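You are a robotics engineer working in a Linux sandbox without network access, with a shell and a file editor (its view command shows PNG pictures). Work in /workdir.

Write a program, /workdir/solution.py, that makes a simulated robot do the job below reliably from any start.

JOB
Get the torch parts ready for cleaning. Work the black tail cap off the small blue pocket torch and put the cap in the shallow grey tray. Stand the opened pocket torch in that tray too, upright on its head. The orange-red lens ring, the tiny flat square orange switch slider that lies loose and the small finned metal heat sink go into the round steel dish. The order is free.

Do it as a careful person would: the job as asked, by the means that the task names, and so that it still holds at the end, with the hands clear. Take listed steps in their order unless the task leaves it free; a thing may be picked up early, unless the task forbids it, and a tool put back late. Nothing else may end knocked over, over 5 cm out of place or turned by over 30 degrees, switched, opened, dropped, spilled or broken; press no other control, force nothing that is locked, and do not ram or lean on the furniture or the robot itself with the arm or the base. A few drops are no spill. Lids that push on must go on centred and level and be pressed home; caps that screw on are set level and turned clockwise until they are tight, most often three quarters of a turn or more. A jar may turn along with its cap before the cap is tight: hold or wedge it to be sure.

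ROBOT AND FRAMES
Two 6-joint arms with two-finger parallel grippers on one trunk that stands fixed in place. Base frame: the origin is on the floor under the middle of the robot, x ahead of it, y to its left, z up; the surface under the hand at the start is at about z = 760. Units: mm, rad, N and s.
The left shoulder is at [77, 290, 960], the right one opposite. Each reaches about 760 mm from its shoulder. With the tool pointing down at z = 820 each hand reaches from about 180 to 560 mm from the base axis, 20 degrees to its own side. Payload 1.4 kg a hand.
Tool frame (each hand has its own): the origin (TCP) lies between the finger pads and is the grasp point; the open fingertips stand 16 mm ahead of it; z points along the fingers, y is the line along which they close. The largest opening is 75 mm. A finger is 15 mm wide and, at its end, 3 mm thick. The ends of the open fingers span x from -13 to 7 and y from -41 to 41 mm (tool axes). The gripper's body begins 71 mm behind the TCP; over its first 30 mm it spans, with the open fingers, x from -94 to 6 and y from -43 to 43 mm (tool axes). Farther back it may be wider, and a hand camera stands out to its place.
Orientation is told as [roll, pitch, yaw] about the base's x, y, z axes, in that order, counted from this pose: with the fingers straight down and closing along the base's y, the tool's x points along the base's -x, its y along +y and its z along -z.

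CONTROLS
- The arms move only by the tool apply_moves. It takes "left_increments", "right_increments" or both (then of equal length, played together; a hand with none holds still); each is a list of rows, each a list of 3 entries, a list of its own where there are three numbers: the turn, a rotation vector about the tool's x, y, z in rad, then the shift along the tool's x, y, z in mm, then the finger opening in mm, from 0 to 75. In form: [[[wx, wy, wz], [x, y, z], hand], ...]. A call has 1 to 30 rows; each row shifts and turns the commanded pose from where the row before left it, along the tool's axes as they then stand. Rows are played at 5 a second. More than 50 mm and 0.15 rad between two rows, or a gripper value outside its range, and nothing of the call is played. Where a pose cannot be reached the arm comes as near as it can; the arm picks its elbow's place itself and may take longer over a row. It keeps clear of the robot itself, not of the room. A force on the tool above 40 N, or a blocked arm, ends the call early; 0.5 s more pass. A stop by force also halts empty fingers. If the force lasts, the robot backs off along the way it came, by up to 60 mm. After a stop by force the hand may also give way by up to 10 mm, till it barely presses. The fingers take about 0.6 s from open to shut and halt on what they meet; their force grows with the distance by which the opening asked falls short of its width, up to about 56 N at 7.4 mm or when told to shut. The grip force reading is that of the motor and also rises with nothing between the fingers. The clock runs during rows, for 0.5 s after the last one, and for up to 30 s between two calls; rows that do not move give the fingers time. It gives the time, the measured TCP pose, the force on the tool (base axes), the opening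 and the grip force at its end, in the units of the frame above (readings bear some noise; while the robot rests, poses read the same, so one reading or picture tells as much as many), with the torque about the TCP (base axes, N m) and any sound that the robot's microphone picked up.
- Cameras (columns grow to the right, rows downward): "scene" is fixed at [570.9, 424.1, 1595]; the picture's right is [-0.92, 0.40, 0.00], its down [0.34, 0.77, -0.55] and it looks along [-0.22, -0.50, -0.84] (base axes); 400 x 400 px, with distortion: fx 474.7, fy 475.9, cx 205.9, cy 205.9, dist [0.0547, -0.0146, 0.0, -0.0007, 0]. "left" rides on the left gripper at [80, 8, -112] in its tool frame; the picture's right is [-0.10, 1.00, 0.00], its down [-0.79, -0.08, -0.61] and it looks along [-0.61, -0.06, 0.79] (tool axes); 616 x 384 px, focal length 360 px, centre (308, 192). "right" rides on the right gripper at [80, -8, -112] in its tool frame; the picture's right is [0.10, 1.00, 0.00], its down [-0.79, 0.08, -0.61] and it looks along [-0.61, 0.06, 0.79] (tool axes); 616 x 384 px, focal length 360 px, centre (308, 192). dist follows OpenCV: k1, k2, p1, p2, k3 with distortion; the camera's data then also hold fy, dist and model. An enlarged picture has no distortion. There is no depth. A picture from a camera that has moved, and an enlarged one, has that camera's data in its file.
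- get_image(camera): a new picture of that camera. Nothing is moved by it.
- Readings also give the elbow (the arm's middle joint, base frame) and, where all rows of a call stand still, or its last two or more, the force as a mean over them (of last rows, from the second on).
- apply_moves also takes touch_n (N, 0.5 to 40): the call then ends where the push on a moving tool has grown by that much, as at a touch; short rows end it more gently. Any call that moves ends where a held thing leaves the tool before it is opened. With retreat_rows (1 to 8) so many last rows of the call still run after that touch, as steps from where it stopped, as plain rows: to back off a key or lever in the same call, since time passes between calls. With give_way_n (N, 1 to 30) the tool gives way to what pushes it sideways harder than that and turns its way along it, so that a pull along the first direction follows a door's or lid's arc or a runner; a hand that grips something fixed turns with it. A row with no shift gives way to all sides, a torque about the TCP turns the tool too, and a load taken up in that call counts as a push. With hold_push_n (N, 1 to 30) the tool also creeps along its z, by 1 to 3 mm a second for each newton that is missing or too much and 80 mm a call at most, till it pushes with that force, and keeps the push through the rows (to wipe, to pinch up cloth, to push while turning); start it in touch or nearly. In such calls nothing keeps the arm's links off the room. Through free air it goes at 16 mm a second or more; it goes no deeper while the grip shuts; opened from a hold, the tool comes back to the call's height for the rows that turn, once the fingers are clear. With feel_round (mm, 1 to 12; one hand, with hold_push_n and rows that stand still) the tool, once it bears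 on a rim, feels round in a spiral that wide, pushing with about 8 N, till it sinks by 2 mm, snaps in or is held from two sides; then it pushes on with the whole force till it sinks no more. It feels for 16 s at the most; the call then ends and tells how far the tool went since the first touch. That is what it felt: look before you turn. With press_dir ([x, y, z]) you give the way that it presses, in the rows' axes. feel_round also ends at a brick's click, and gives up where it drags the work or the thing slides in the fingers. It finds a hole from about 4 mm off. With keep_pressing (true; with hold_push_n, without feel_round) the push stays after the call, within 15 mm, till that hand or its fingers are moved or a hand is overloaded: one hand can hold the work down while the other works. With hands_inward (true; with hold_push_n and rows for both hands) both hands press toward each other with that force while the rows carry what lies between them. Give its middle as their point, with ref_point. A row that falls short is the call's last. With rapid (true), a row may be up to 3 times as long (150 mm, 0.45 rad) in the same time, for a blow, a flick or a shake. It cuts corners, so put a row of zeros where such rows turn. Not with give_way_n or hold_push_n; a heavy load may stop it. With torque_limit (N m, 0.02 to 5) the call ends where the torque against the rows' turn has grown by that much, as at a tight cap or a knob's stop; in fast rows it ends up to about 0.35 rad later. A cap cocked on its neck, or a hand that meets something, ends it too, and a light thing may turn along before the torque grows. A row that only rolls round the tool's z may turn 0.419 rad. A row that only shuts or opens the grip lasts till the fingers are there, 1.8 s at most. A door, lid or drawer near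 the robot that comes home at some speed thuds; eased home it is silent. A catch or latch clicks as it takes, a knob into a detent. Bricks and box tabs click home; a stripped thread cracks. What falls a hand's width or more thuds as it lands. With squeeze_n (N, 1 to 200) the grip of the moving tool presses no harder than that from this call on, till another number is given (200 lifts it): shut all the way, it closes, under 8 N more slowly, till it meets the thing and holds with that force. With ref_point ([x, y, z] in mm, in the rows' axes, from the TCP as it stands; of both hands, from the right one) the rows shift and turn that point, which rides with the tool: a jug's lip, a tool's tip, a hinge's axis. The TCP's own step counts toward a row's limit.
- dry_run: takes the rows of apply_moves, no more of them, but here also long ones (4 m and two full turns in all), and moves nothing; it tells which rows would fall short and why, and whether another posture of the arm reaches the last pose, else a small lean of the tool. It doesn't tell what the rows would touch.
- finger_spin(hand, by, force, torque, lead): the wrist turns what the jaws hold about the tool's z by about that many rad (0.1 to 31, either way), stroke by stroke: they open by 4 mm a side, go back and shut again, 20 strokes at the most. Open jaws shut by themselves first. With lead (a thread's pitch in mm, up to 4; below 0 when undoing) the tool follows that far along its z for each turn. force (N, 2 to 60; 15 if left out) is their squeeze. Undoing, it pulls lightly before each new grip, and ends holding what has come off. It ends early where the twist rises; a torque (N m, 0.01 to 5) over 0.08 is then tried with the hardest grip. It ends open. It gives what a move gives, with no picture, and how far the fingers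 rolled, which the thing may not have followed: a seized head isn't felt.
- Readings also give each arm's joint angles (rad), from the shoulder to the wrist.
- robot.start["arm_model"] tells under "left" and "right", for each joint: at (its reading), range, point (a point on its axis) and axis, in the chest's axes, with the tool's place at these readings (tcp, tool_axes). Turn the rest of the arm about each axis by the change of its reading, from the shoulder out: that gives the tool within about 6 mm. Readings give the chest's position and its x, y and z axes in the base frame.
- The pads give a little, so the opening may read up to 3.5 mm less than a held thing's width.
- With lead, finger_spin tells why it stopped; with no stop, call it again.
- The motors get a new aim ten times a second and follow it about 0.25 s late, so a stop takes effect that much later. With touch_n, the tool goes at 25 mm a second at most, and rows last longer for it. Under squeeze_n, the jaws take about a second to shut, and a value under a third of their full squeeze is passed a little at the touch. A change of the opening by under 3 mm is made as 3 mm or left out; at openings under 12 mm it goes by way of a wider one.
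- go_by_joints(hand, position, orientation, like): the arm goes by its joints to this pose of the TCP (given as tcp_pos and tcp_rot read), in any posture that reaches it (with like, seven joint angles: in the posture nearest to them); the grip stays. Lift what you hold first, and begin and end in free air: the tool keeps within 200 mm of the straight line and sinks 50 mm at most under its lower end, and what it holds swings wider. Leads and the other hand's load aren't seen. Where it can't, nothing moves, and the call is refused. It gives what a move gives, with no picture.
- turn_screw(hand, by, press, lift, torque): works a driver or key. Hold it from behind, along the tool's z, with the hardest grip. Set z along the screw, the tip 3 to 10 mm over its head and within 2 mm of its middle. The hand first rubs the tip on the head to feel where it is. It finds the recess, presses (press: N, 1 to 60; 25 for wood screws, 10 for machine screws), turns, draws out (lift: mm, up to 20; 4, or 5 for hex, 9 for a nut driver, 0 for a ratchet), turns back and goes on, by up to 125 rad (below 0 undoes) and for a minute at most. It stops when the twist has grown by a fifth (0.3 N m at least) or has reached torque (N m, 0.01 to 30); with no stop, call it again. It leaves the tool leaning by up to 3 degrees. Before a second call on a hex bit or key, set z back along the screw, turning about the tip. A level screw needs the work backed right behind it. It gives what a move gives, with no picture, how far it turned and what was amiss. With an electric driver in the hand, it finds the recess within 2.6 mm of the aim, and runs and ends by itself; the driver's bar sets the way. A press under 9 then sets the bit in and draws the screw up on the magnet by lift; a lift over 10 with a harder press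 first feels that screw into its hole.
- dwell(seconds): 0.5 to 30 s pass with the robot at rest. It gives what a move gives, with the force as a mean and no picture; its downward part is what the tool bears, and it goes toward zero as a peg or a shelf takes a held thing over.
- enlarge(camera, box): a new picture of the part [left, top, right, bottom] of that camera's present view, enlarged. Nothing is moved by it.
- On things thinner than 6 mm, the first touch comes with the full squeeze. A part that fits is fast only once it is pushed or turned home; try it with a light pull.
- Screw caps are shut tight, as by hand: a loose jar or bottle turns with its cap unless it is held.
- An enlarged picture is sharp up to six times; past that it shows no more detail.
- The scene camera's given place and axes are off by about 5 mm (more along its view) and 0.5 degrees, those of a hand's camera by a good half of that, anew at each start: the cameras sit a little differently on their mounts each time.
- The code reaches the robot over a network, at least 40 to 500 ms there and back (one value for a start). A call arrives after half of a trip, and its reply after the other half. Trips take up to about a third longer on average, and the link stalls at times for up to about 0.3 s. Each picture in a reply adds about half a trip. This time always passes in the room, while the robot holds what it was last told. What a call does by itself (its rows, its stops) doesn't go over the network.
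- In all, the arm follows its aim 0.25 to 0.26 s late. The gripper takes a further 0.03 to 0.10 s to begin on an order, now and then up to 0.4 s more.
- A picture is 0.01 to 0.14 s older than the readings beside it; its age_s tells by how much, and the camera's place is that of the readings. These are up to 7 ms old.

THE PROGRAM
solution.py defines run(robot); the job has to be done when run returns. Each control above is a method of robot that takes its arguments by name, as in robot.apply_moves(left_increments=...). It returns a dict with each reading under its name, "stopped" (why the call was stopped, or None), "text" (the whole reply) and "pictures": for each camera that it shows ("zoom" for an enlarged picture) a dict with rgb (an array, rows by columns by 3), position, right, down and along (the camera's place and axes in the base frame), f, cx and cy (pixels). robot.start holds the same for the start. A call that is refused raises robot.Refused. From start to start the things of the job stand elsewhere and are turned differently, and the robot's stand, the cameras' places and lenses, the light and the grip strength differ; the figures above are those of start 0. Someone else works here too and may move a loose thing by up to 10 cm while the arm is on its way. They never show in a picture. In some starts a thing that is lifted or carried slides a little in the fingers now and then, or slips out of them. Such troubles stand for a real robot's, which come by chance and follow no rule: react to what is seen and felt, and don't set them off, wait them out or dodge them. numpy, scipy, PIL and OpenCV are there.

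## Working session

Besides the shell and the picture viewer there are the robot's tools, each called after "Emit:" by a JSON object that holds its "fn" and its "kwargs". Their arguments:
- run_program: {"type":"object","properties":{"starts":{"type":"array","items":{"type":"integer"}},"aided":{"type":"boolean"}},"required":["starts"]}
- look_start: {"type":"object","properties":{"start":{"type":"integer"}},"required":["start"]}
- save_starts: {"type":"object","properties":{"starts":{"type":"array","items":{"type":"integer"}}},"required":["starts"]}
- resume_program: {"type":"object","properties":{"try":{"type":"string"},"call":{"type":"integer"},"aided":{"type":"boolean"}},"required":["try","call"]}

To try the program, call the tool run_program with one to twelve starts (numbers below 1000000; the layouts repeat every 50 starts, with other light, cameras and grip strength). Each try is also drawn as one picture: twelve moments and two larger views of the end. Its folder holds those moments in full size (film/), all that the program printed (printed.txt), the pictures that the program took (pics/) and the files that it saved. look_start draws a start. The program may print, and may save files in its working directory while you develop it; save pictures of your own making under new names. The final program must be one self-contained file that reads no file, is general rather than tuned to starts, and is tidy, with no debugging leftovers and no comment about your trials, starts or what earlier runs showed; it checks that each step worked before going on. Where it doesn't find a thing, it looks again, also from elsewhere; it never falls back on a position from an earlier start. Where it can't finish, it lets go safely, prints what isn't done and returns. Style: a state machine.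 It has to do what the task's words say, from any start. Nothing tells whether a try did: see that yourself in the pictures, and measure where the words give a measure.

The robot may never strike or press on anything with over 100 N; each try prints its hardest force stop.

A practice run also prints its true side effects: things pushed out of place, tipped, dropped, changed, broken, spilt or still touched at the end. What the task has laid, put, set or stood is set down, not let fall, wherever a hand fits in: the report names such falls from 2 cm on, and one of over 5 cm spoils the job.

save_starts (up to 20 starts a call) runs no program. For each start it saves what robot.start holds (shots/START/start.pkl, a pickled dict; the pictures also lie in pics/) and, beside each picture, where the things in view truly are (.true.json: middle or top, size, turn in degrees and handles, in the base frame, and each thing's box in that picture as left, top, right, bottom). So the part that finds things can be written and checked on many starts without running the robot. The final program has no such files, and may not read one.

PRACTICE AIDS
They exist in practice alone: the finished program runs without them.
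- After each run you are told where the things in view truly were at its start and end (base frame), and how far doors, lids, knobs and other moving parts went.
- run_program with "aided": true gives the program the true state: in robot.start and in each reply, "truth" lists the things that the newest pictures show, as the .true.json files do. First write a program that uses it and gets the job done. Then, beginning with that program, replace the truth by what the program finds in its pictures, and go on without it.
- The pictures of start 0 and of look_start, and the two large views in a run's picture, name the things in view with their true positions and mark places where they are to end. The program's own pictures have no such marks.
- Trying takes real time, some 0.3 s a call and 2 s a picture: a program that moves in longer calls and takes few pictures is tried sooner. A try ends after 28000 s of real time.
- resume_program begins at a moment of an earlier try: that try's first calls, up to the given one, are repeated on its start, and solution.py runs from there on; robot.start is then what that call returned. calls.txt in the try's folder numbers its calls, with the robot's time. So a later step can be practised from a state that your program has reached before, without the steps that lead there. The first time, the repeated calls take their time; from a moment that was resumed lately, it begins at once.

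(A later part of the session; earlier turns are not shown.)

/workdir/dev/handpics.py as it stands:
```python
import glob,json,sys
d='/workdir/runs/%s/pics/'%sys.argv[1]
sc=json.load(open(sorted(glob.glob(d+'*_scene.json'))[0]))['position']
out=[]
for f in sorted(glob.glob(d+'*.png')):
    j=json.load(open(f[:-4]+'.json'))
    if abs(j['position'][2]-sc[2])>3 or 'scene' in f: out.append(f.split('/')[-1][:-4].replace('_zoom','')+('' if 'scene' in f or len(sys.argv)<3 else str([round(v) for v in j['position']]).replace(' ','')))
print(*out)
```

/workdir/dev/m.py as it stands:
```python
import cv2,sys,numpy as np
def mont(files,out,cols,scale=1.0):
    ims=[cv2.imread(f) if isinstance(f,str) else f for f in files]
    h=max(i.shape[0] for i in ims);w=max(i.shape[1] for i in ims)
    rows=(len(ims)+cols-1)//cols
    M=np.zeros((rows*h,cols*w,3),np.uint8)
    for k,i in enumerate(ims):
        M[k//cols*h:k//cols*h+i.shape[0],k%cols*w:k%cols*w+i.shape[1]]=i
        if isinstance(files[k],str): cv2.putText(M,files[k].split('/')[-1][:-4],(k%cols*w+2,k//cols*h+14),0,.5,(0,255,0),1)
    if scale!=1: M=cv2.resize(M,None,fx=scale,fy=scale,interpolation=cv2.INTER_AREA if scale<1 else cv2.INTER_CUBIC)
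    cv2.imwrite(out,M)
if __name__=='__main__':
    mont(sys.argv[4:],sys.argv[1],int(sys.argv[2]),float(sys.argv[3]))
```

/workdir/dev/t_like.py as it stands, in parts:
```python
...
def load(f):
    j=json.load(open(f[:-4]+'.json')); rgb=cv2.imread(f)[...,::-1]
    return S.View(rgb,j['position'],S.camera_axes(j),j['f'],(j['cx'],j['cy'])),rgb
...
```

Emit:
{"fn": "run_program", "kwargs": {"starts": [159,160,161,162,163,164,165,216,167,168,219,170]}}

```text
start 159: the program ran to its end; ended at 363 s after 276 calls; force stops 0; side effects: none; picture: runs/050_start159/film.png
truly, at the start (base frame, mm): pocket torch middle [509.0, -145.0, 798.0], turned 174.0 degrees; parts tray top [507.0, -323.0, 764.0], turned -20.0 degrees; lens ring middle [387.0, -111.0, 765.0], turned 176.0 degrees; steel dish middle [566.0, 37.0, 781.0], turned -16.0 degrees; switch cap middle [553.0, 135.0, 761.0], turned 54.0 degrees; used heat sink middle [424.0, 275.0, 766.0], turned 95.0 degrees; torch tail cap middle [509.0, -145.0, 844.0], turned 174.0 degrees; pocket torch switch middle [511.0, -130.0, 802.0], slid to -0.0 (shut 0.0, open 6.0); parts tray middle [507.0, -323.0, 772.0], turned -20.0 degrees
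truly, at the end (base frame, mm): pocket torch middle [556.0, -338.0, 802.0], turned 151.0 degrees; parts tray top [508.0, -327.0, 764.0], turned -19.0 degrees; lens ring middle [579.0, 28.0, 788.0], turned -166.0 degrees; steel dish middle [572.0, 30.0, 781.0], turned -15.0 degrees; switch cap middle [585.0, 23.0, 768.0], turned 61.0 degrees; used heat sink middle [579.0, 29.0, 776.0], turned 61.0 degrees; torch tail cap middle [464.0, -322.0, 772.0], turned 149.0 degrees; parts tray middle [508.0, -327.0, 772.0], turned -19.0 degrees
truly, parts that move: pocket torch switch slides from 0 (shut) to 6 (open) mm: -0 at the start, -0 to -0 on the way, -0 at the end; volume knob turns from 0 (shut) to 270 (open) degrees: 70 at the start, 70 to 70 on the way, 70 at the end; bass knob turns from -135 (shut) to 135 (open) degrees: -0 at the start, -0 to -0 on the way, -0 at the end; red clip jaw turns from 0 (shut) to 14 (open) degrees: -0 at the start, -0 to -0 on the way, -0 at the end; treble knob turns from -135 (shut) to 135 (open) degrees: 50 at the start, 50 to 50 on the way, 50 at the end; small black clip jaw turns from 0 (shut) to 14 (open) degrees: -0 at the start, -0 to -0 on the way, -0 at the end

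start 160: the program ran to its end; ended at 456 s after 297 calls; force stops 0; side effects: none; picture: runs/050_start160/film.png
truly, at the start (base frame, mm): pocket torch middle [602.0, -39.0, 798.0], turned -151.0 degrees; parts tray top [451.0, -179.0, 764.0], turned -69.0 degrees; lens ring middle [406.0, -8.0, 765.0], turned -11.0 degrees; steel dish middle [556.0, 113.0, 781.0], turned 63.0 degrees; switch cap middle [489.0, 244.0, 761.0], turned -90.0 degrees; used heat sink middle [411.0, 286.0, 766.0], turned -39.0 degrees; parts tray middle [451.0, -179.0, 772.0], turned -69.0 degrees; torch tail cap middle [602.0, -39.0, 844.0], turned -151.0 degrees; pocket torch switch middle [595.0, -26.0, 802.0], slid to -0.0 (shut 0.0, open 6.0); treble knob middle [699.0, 152.0, 771.0], turned to 50.0 degrees (shut -135.0, open 135.0); bass knob middle [704.0, 133.0, 771.0], turned to -0.0 degrees (shut -135.0, open 135.0)
truly, at the end (base frame, mm): pocket torch middle [452.0, -152.0, 802.0], turned -152.0 degrees; parts tray top [451.0, -179.0, 764.0], turned -69.0 degrees; lens ring middle [566.0, 114.0, 788.0], turned 10.0 degrees; steel dish middle [556.0, 113.0, 781.0], turned 63.0 degrees; used heat sink middle [567.0, 115.0, 776.0], turned -16.0 degrees; torch tail cap middle [468.0, -228.0, 772.0], turned -175.0 degrees; parts tray middle [451.0, -179.0, 772.0], turned -69.0 degrees; pocket torch switch middle [445.0, -138.0, 806.0], slid to -0.0 (shut 0.0, open 6.0)
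truly, parts that move: pocket torch switch slides from 0 (shut) to 6 (open) mm: -0 at the start, -0 to -0 on the way, -0 at the end; treble knob turns from -135 (shut) to 135 (open) degrees: 50 at the start, 50 to 50 on the way, 50 at the end; bass knob turns from -135 (shut) to 135 (open) degrees: -0 at the start, -0 to -0 on the way, -0 at the end; red clip jaw turns from 0 (shut) to 14 (open) degrees: -0 at the start, -0 to -0 on the way, -0 at the end; volume knob turns from 0 (shut) to 270 (open) degrees: 70 at the start, 70 to 70 on the way, 70 at the end
put: the left arm was stopped: stopped in row 6 (left hand): the held thing left the tool; the commanded pose is now the measured one

start 161: the program ran to its end; ended at 348 s after 290 calls; force stops 0; side effects: none; picture: runs/050_start161/film.png
truly, at the start (base frame, mm): pocket torch middle [564.0, -82.0, 798.0], turned 92.0 degrees; parts tray top [530.0, -244.0, 764.0], turned 108.0 degrees; lens ring middle [468.0, 157.0, 765.0], turned 79.0 degrees; steel dish middle [655.0, 157.0, 781.0], turned -52.0 degrees; switch cap middle [512.0, 185.0, 761.0], turned 71.0 degrees; used heat sink middle [517.0, 304.0, 766.0], turned 176.0 degrees; torch tail cap middle [564.0, -82.0, 844.0], turned 92.0 degrees; parts tray middle [530.0, -244.0, 772.0], turned 108.0 degrees
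truly, at the end (base frame, mm): pocket torch middle [541.0, -277.0, 802.0], turned 70.0 degrees; parts tray top [530.0, -242.0, 764.0], turned 108.0 degrees; lens ring middle [668.0, 149.0, 788.0], turned 85.0 degrees; steel dish middle [659.0, 154.0, 781.0], turned -51.0 degrees; switch cap middle [676.0, 147.0, 768.0], turned -15.0 degrees; used heat sink middle [661.0, 146.0, 775.0], turned 166.0 degrees; parts tray middle [530.0, -242.0, 772.0], turned 108.0 degrees; torch tail cap middle [513.0, -194.0, 772.0], turned 85.0 degrees
truly, parts that move: volume knob turns from 0 (shut) to 270 (open) degrees: 70 at the start, 70 to 70 on the way, 70 at the end; bass knob turns from -135 (shut) to 135 (open) degrees: -0 at the start, -0 to -0 on the way, -0 at the end; treble knob turns from -135 (shut) to 135 (open) degrees: 50 at the start, 50 to 50 on the way, 50 at the end; red clip jaw turns from 0 (shut) to 14 (open) degrees: -0 at the start, -0 to -0 on the way, -0 at the end; pocket torch switch slides from 0 (shut) to 6 (open) mm: -0 at the start, -0 to -0 on the way, -0 at the end; cell tester sliding contact slides from 0 (shut) to 12 (open) mm: 0 at the start, 0 to 0 on the way, 0 at the end

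start 162: the program ran to its end; ended at 419 s after 297 calls; force stops 0; side effects: none; picture: runs/050_start162/film.png
truly, at the start (base frame, mm): pocket torch middle [467.0, -78.0, 798.0], turned 162.0 degrees; parts tray top [444.0, -226.0, 764.0], turned 7.0 degrees; lens ring middle [469.0, 40.0, 765.0], turned -38.0 degrees; steel dish middle [515.0, 201.0, 781.0], turned 29.0 degrees; switch cap middle [420.0, 99.0, 761.0], turned -25.0 degrees; used heat sink middle [611.0, 226.0, 766.0], turned 158.0 degrees; torch tail cap middle [467.0, -78.0, 844.0], turned 162.0 degrees; parts tray middle [444.0, -226.0, 772.0], turned 7.0 degrees
truly, at the end (base frame, mm): pocket torch middle [483.0, -225.0, 802.0], turned 143.0 degrees; parts tray top [444.0, -226.0, 764.0], turned 7.0 degrees; lens ring middle [519.0, 199.0, 785.0], turned -21.0 degrees; steel dish middle [515.0, 201.0, 781.0], turned 29.0 degrees; switch cap middle [534.0, 197.0, 768.0], turned -9.0 degrees; used heat sink middle [513.0, 200.0, 773.0], turned 169.0 degrees; torch tail cap middle [395.0, -231.0, 772.0], turned 132.0 degrees; parts tray middle [444.0, -226.0, 772.0], turned 7.0 degrees
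truly, parts that move: volume knob turns from 0 (shut) to 270 (open) degrees: 70 at the start, 70 to 70 on the way, 70 at the end; bass knob turns from -135 (shut) to 135 (open) degrees: -0 at the start, -0 to -0 on the way, -0 at the end; treble knob turns from -135 (shut) to 135 (open) degrees: 50 at the start, 50 to 50 on the way, 50 at the end; red clip jaw turns from 0 (shut) to 14 (open) degrees: -0 at the start, -0 to -0 on the way, -0 at the end; pocket torch switch slides from 0 (shut) to 6 (open) mm: -0 at the start, -0 to -0 on the way, -0 at the end; small black clip jaw turns from 0 (shut) to 14 (open) degrees: -0 at the start, -0 to -0 on the way, -0 at the end
take: the switch slider is not where it was

start 163: the program ran to its end; ended at 377 s after 291 calls; force stops 0; side effects: none; picture: runs/050_start163/film.png
truly, at the start (base frame, mm): pocket torch middle [394.0, -151.0, 798.0], turned 174.0 degrees; parts tray top [454.0, -400.0, 764.0], turned -13.0 degrees; lens ring middle [358.0, -4.0, 765.0], turned -33.0 degrees; steel dish middle [474.0, 21.0, 781.0], turned 156.0 degrees; switch cap middle [350.0, 202.0, 761.0], turned -15.0 degrees; used heat sink middle [467.0, 155.0, 766.0], turned 149.0 degrees; torch tail cap middle [394.0, -151.0, 844.0], turned 174.0 degrees; pocket torch switch middle [396.0, -136.0, 802.0], slid to -0.0 (shut 0.0, open 6.0); parts tray middle [454.0, -400.0, 772.0], turned -13.0 degrees; stylus middle [620.0, -401.0, 764.0], turned 75.0 degrees; treble knob middle [649.0, 52.0, 771.0], turned to 50.0 degrees (shut -135.0, open 135.0); bass knob middle [654.0, 33.0, 771.0], turned to -0.0 degrees (shut -135.0, open 135.0); volume knob middle [658.0, 14.0, 771.0], turned to 70.0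 degrees (shut 0.0, open 270.0)
truly, at the end (base frame, mm): pocket torch middle [414.0, -390.0, 802.0], turned 132.0 degrees; parts tray top [454.0, -400.0, 764.0], turned -13.0 degrees; lens ring middle [463.0, 27.0, 786.0], turned -51.0 degrees; steel dish middle [474.0, 20.0, 781.0], turned 156.0 degrees; switch cap middle [481.0, 17.0, 768.0], turned -30.0 degrees; used heat sink middle [468.0, 20.0, 775.0], turned 149.0 degrees; pocket torch switch middle [425.0, -380.0, 806.0], slid to -0.0 (shut 0.0, open 6.0); parts tray middle [454.0, -400.0, 772.0], turned -13.0 degrees; torch tail cap middle [498.0, -406.0, 772.0], turned 133.0 degrees; stylus middle [620.0, -401.0, 764.0], turned 75.0 degrees
truly, parts that move: pocket torch switch slides from 0 (shut) to 6 (open) mm: -0 at the start, -0 to -0 on the way, -0 at the end; treble knob turns from -135 (shut) to 135 (open) degrees: 50 at the start, 50 to 50 on the way, 50 at the end; bass knob turns from -135 (shut) to 135 (open) degrees: -0 at the start, -0 to -0 on the way, -0 at the end; volume knob turns from 0 (shut) to 270 (open) degrees: 70 at the start, 70 to 70 on the way, 70 at the end; red clip jaw turns from 0 (shut) to 14 (open) degrees: -0 at the start, -0 to -0 on the way, -0 at the end
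take: the switch slider is not where it was

start 164: the program ran to its end; ended at 356 s after 276 calls; force stops 0; side effects: none; picture: runs/050_start164/film.png
truly, at the start (base frame, mm): pocket torch middle [444.0, -108.0, 798.0], turned -100.0 degrees; parts tray top [545.0, -241.0, 764.0], turned -165.0 degrees; lens ring middle [515.0, -93.0, 765.0], turned -56.0 degrees; steel dish middle [603.0, 70.0, 781.0], turned 138.0 degrees; switch cap middle [542.0, 220.0, 761.0], turned 176.0 degrees; used heat sink middle [431.0, 207.0, 766.0], turned -17.0 degrees; torch tail cap middle [444.0, -108.0, 844.0], turned -100.0 degrees; pocket torch switch middle [429.0, -105.0, 802.0], slid to -0.0 (shut 0.0, open 6.0); parts tray middle [545.0, -241.0, 772.0], turned -165.0 degrees
truly, at the end (base frame, mm): pocket torch middle [598.0, -235.0, 802.0], turned -119.0 degrees; parts tray top [545.0, -240.0, 764.0], turned -165.0 degrees; lens ring middle [608.0, 67.0, 788.0], turned -46.0 degrees; steel dish middle [607.0, 68.0, 781.0], turned 138.0 degrees; used heat sink middle [616.0, 63.0, 776.0], turned -23.0 degrees; torch tail cap middle [507.0, -256.0, 772.0], turned -119.0 degrees; parts tray middle [545.0, -240.0, 772.0], turned -165.0 degrees; pocket torch switch middle [585.0, -228.0, 806.0], slid to -0.0 (shut 0.0, open 6.0)
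truly, parts that move: pocket torch switch slides from 0 (shut) to 6 (open) mm: -0 at the start, -0 to -0 on the way, -0 at the end; volume knob turns from 0 (shut) to 270 (open) degrees: 70 at the start, 70 to 70 on the way, 70 at the end; bass knob turns from -135 (shut) to 135 (open) degrees: -0 at the start, -0 to -0 on the way, -0 at the end; treble knob turns from -135 (shut) to 135 (open) degrees: 50 at the start, 50 to 50 on the way, 50 at the end; red clip jaw turns from 0 (shut) to 14 (open) degrees: -0 at the start, -0 to -0 on the way, -0 at the end

start 165: the program ran to its end; ended at 374 s after 283 calls; force stops 0; side effects: none; picture: runs/050_start165/film.png
truly, at the start (base frame, mm): pocket torch middle [616.0, -211.0, 798.0], turned 151.0 degrees; parts tray top [468.0, -264.0, 764.0], turned -5.0 degrees; lens ring middle [386.0, -39.0, 765.0], turned -36.0 degrees; steel dish middle [613.0, 122.0, 781.0], turned -179.0 degrees; switch cap middle [453.0, 54.0, 761.0], turned -120.0 degrees; used heat sink middle [561.0, 268.0, 766.0], turned 7.0 degrees; parts tray middle [468.0, -264.0, 772.0], turned -5.0 degrees; torch tail cap middle [616.0, -211.0, 844.0], turned 151.0 degrees; stylus middle [670.0, -401.0, 764.0], turned 75.0 degrees
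truly, at the end (base frame, mm): pocket torch middle [435.0, -253.0, 802.0], turned 148.0 degrees; parts tray top [468.0, -262.0, 764.0], turned -5.0 degrees; lens ring middle [627.0, 129.0, 785.0], turned -12.0 degrees; steel dish middle [615.0, 128.0, 781.0], turned -179.0 degrees; switch cap middle [627.0, 125.0, 768.0], turned -103.0 degrees; used heat sink middle [611.0, 131.0, 773.0], turned -14.0 degrees; parts tray middle [468.0, -262.0, 772.0], turned -5.0 degrees; torch tail cap middle [520.0, -258.0, 772.0], turned 142.0 degrees
truly, parts that move: red clip jaw turns from 0 (shut) to 14 (open) degrees: -0 at the start, -0 to -0 on the way, -0 at the end; pocket torch switch slides from 0 (shut) to 6 (open) mm: -0 at the start, -0 to -0 on the way, -0 at the end; volume knob turns from 0 (shut) to 270 (open) degrees: 70 at the start, 70 to 70 on the way, 70 at the end; bass knob turns from -135 (shut) to 135 (open) degrees: -0 at the start, -0 to -0 on the way, -0 at the end; treble knob turns from -135 (shut) to 135 (open) degrees: 50 at the start, 50 to 50 on the way, 50 at the end

start 216: the program ran to its end; ended at 393 s after 301 calls; force stops 0; side effects: none; picture: runs/050_start216/film.png
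truly, at the start (base frame, mm): pocket torch middle [523.0, -14.0, 798.0], turned 164.0 degrees; parts tray top [478.0, -221.0, 764.0], turned -15.0 degrees; lens ring middle [439.0, 23.0, 765.0], turned -26.0 degrees; steel dish middle [601.0, 132.0, 781.0], turned -96.0 degrees; switch cap middle [371.0, 235.0, 761.0], turned -138.0 degrees; used heat sink middle [420.0, 166.0, 766.0], turned 33.0 degrees; torch tail cap middle [523.0, -14.0, 844.0], turned 164.0 degrees; parts tray middle [478.0, -221.0, 772.0], turned -15.0 degrees; pocket torch switch middle [527.0, 0.0, 802.0], slid to -0.0 (shut 0.0, open 6.0)
truly, at the end (base frame, mm): pocket torch middle [445.0, -206.0, 802.0], turned 147.0 degrees; parts tray top [477.0, -215.0, 764.0], turned -15.0 degrees; lens ring middle [623.0, 121.0, 788.0], turned -11.0 degrees; steel dish middle [609.0, 127.0, 781.0], turned -97.0 degrees; switch cap middle [621.0, 122.0, 768.0], turned 163.0 degrees; used heat sink middle [611.0, 122.0, 776.0], turned -17.0 degrees; pocket torch switch middle [453.0, -194.0, 806.0], slid to -0.0 (shut 0.0, open 6.0); parts tray middle [477.0, -215.0, 772.0], turned -15.0 degrees; torch tail cap middle [526.0, -231.0, 772.0], turned 136.0 degrees
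truly, parts that move: pocket torch switch slides from 0 (shut) to 6 (open) mm: -0 at the start, -0 to -0 on the way, -0 at the end; volume knob turns from 0 (shut) to 270 (open) degrees: 70 at the start, 70 to 70 on the way, 70 at the end; bass knob turns from -135 (shut) to 135 (open) degrees: -0 at the start, -0 to -0 on the way, -0 at the end; treble knob turns from -135 (shut) to 135 (open) degrees: 50 at the start, 50 to 50 on the way, 50 at the end; red clip jaw turns from 0 (shut) to 14 (open) degrees: -0 at the start, -0 to -0 on the way, -0 at the end; small black clip jaw turns from 0 (shut) to 14 (open) degrees: -0 at the start, -0 to -0 on the way, -0 at the end

start 167: the program ran to its end; ended at 467 s after 293 calls; force stops 0; side effects: none; picture: runs/050_start167/film.png
truly, at the start (base frame, mm): pocket torch middle [474.0, -90.0, 798.0], turned 106.0 degrees; parts tray top [503.0, -250.0, 764.0], turned -176.0 degrees; lens ring middle [535.0, 9.0, 765.0], turned 93.0 degrees; steel dish middle [608.0, 173.0, 781.0], turned 41.0 degrees; switch cap middle [551.0, 70.0, 761.0], turned 135.0 degrees; used heat sink middle [606.0, 314.0, 766.0], turned 86.0 degrees; torch tail cap middle [474.0, -90.0, 844.0], turned 106.0 degrees; pocket torch switch middle [489.0, -86.0, 802.0], slid to -0.0 (shut 0.0, open 6.0); parts tray middle [503.0, -250.0, 772.0], turned -176.0 degrees; treble knob middle [699.0, 102.0, 771.0], turned to 50.0 degrees (shut -135.0, open 135.0); bass knob middle [704.0, 83.0, 771.0], turned to -0.0 degrees (shut -135.0, open 135.0)
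truly, at the end (base frame, mm): pocket torch middle [552.0, -247.0, 802.0], turned 84.0 degrees; parts tray top [503.0, -250.0, 764.0], turned -176.0 degrees; lens ring middle [602.0, 176.0, 784.0], turned 115.0 degrees; steel dish middle [610.0, 174.0, 781.0], turned 41.0 degrees; switch cap middle [628.0, 170.0, 768.0], turned 168.0 degrees; used heat sink middle [617.0, 174.0, 776.0], turned 77.0 degrees; torch tail cap middle [467.0, -255.0, 772.0], turned 85.0 degrees; parts tray middle [503.0, -250.0, 772.0], turned -176.0 degrees; pocket torch switch middle [567.0, -249.0, 806.0], slid to -0.0 (shut 0.0, open 6.0)
truly, parts that move: pocket torch switch slides from 0 (shut) to 6 (open) mm: -0 at the start, -0 to -0 on the way, -0 at the end; treble knob turns from -135 (shut) to 135 (open) degrees: 50 at the start, 50 to 50 on the way, 50 at the end; bass knob turns from -135 (shut) to 135 (open) degrees: -0 at the start, -0 to -0 on the way, -0 at the end; volume knob turns from 0 (shut) to 270 (open) degrees: 70 at the start, 70 to 70 on the way, 70 at the end; red clip jaw turns from 0 (shut) to 14 (open) degrees: -0 at the start, -0 to -0 on the way, -0 at the end; cell tester sliding contact slides from 0 (shut) to 12 (open) mm: 0 at the start, 0 to 0 on the way, 0 at the end

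start 168: the program ran to its end; ended at 447 s after 347 calls; force stops 0; side effects: none; picture: runs/050_start168/film.png
truly, at the start (base frame, mm): pocket torch middle [571.0, -127.0, 798.0], turned -87.0 degrees; parts tray top [394.0, -312.0, 764.0], turned 65.0 degrees; lens ring middle [402.0, 88.0, 765.0], turned 0.0 degrees; steel dish middle [546.0, 167.0, 781.0], turned 65.0 degrees; switch cap middle [418.0, -16.0, 761.0], turned -19.0 degrees; used heat sink middle [480.0, 294.0, 766.0], turned 130.0 degrees; parts tray middle [394.0, -312.0, 772.0], turned 65.0 degrees; torch tail cap middle [571.0, -127.0, 844.0], turned -87.0 degrees; pocket torch switch middle [556.0, -128.0, 802.0], slid to -0.0 (shut 0.0, open 6.0); treble knob middle [649.0, 102.0, 771.0], turned to 50.0 degrees (shut -135.0, open 135.0); bass knob middle [654.0, 83.0, 771.0], turned to -0.0 degrees (shut -135.0, open 135.0)
truly, at the end (base frame, mm): pocket torch middle [408.0, -266.0, 802.0], turned -103.0 degrees; parts tray top [394.0, -312.0, 764.0], turned 65.0 degrees; lens ring middle [554.0, 164.0, 788.0], turned 11.0 degrees; steel dish middle [547.0, 167.0, 781.0], turned 65.0 degrees; switch cap middle [555.0, 163.0, 768.0], turned -16.0 degrees; used heat sink middle [558.0, 169.0, 776.0], turned 103.0 degrees; torch tail cap middle [369.0, -350.0, 772.0], turned -113.0 degrees; pocket torch switch middle [393.0, -262.0, 806.0], slid to -0.0 (shut 0.0, open 6.0); parts tray middle [394.0, -312.0, 772.0], turned 65.0 degrees
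truly, parts that move: pocket torch switch slides from 0 (shut) to 6 (open) mm: -0 at the start, -0 to -0 on the way, -0 at the end; treble knob turns from -135 (shut) to 135 (open) degrees: 50 at the start, 50 to 50 on the way, 50 at the end; bass knob turns from -135 (shut) to 135 (open) degrees: -0 at the start, -0 to -0 on the way, -0 at the end; red clip jaw turns from 0 (shut) to 14 (open) degrees: -0 at the start, -0 to -0 on the way, -0 at the end; volume knob turns from 0 (shut) to 270 (open) degrees: 70 at the start, 70 to 70 on the way, 70 at the end
take: the left fingers shut to 19.3 mm instead of 13

start 219: the program ran to its end; ended at 480 s after 334 calls; force stops 0; side effects: none; picture: runs/050_start219/film.png
truly, at the start (base frame, mm): pocket torch middle [572.0, -144.0, 798.0], turned -20.0 degrees; parts tray top [528.0, -351.0, 764.0], turned 141.0 degrees; lens ring middle [475.0, -144.0, 765.0], turned -95.0 degrees; steel dish middle [636.0, 12.0, 781.0], turned 30.0 degrees; switch cap middle [578.0, 179.0, 761.0], turned -35.0 degrees; used heat sink middle [653.0, 171.0, 766.0], turned 136.0 degrees; torch tail cap middle [572.0, -144.0, 844.0], turned -20.0 degrees; pocket torch switch middle [567.0, -158.0, 802.0], slid to -0.0 (shut 0.0, open 6.0); parts tray middle [528.0, -351.0, 772.0], turned 141.0 degrees
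truly, at the end (base frame, mm): pocket torch middle [579.0, -370.0, 802.0], turned -47.0 degrees; parts tray top [529.0, -348.0, 764.0], turned 140.0 degrees; lens ring middle [641.0, 26.0, 788.0], turned -77.0 degrees; steel dish middle [634.0, 26.0, 781.0], turned 28.0 degrees; switch cap middle [631.0, 28.0, 768.0], turned -29.0 degrees; used heat sink middle [647.0, 19.0, 775.0], turned 155.0 degrees; torch tail cap middle [491.0, -319.0, 772.0], turned -37.0 degrees; parts tray middle [529.0, -348.0, 772.0], turned 140.0 degrees
truly, parts that move: pocket torch switch slides from 0 (shut) to 6 (open) mm: -0 at the start, -0 to -0 on the way, -0 at the end; volume knob turns from 0 (shut) to 270 (open) degrees: 70 at the start, 70 to 70 on the way, 70 at the end; bass knob turns from -135 (shut) to 135 (open) degrees: -0 at the start, -0 to -0 on the way, -0 at the end; red clip jaw turns from 0 (shut) to 14 (open) degrees: -0 at the start, -0 to -0 on the way, -0 at the end; treble knob turns from -135 (shut) to 135 (open) degrees: 50 at the start, 50 to 50 on the way, 50 at the end; small black clip jaw turns from 0 (shut) to 14 (open) degrees: -0 at the start, -0 to -0 on the way, -0 at the end

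start 170: the program ran to its end; ended at 407 s after 301 calls; force stops 0; side effects: none; picture: runs/050_start170/film.png
truly, at the start (base frame, mm): pocket torch middle [615.0, -43.0, 798.0], turned 155.0 degrees; parts tray top [546.0, -179.0, 764.0], turned 175.0 degrees; lens ring middle [404.0, -19.0, 765.0], turned -95.0 degrees; steel dish middle [592.0, 94.0, 781.0], turned 102.0 degrees; switch cap middle [386.0, 136.0, 761.0], turned 166.0 degrees; used heat sink middle [376.0, 291.0, 766.0], turned -80.0 degrees; parts tray middle [546.0, -179.0, 772.0], turned 175.0 degrees; torch tail cap middle [615.0, -43.0, 844.0], turned 155.0 degrees
truly, at the end (base frame, mm): pocket torch middle [594.0, -171.0, 802.0], turned 144.0 degrees; parts tray top [547.0, -183.0, 764.0], turned 175.0 degrees; lens ring middle [603.0, 83.0, 784.0], turned -76.0 degrees; steel dish middle [599.0, 87.0, 781.0], turned 100.0 degrees; switch cap middle [607.0, 79.0, 768.0], turned 154.0 degrees; used heat sink middle [588.0, 88.0, 773.0], turned -116.0 degrees; torch tail cap middle [507.0, -182.0, 772.0], turned 150.0 degrees; parts tray middle [547.0, -183.0, 772.0], turned 175.0 degrees
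truly, parts that move: volume knob turns from 0 (shut) to 270 (open) degrees: 70 at the start, 70 to 70 on the way, 70 at the end; bass knob turns from -135 (shut) to 135 (open) degrees: -0 at the start, -0 to -0 on the way, -0 at the end; red clip jaw turns from 0 (shut) to 14 (open) degrees: -0 at the start, -0 to -0 on the way, -0 at the end; treble knob turns from -135 (shut) to 135 (open) degrees: 50 at the start, 50 to 50 on the way, 50 at the end; pocket torch switch slides from 0 (shut) to 6 (open) mm: -0 at the start, -0 to -0 on the way, -0 at the end
```

```bash
cd /workdir/dev; python3 handpics.py 050_start160 1 | tr ' ' '\n' | tail -28 | tr '\n' ' '; python3 - <<'PY'
import sys,glob,json
sys.path.insert(0,'/workdir/dev')
import m
fs=[]
for r in ('050_start160','050_start164'):
    d='/workdir/runs/%s/pics/'%r; P=sorted(glob.glob(d+'*.png')); got=[]
    for i,f in enumerate(P):
        if f.endswith('_scene.png') and i>3 and json.load(open(P[i-1][:-4]+'.json'))['position'][2]<1250: got.append(P[i-1])
    fs+=got[-3:]
m.mont(fs,'/tmp/dish_160_164.png',3,0.5)
PY
```

```text
165[381,257,927] 168[383,260,890] 174[390,259,866] 182[384,260,867] 189[387,260,866] 195[392,178,1002] 201_scene 215_scene 225[388,176,1006] 226[388,176,1006] 230[293,369,979] 232[341,383,934] 234[339,383,912] 239[344,374,866] 245[393,179,1002] 247[460,154,932] 259[389,181,1004] 260[389,181,1004] 262_scene 281[304,91,987] 285[328,64,932] 289[329,64,905] 294[335,58,867] 300[394,176,994] 303[454,155,918] 312[390,180,1005] 313[390,179,1004] 316_scene 
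```

View /tmp/dish_160_164.png

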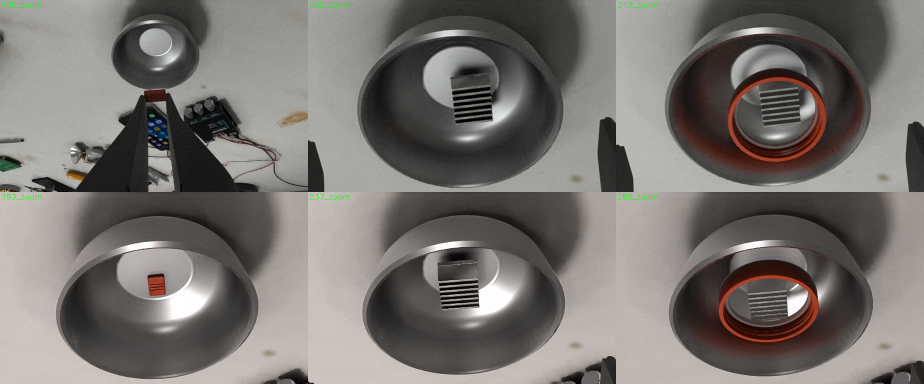

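```bash
cd /workdir/dev && P=../runs/050_start160/pics; python3 m.py /tmp/dish_160.png 3 0.5 $P/226_zoom.png $P/247_zoom.png $P/260_zoom.png
```

```text
(no output)
```

View /tmp/dish_160.png

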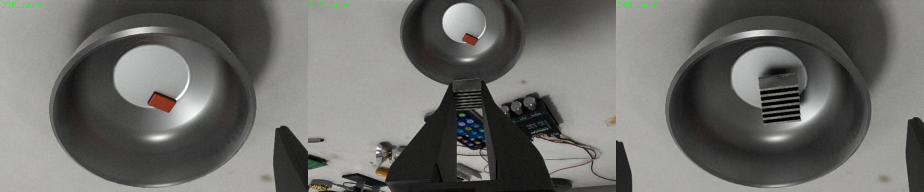

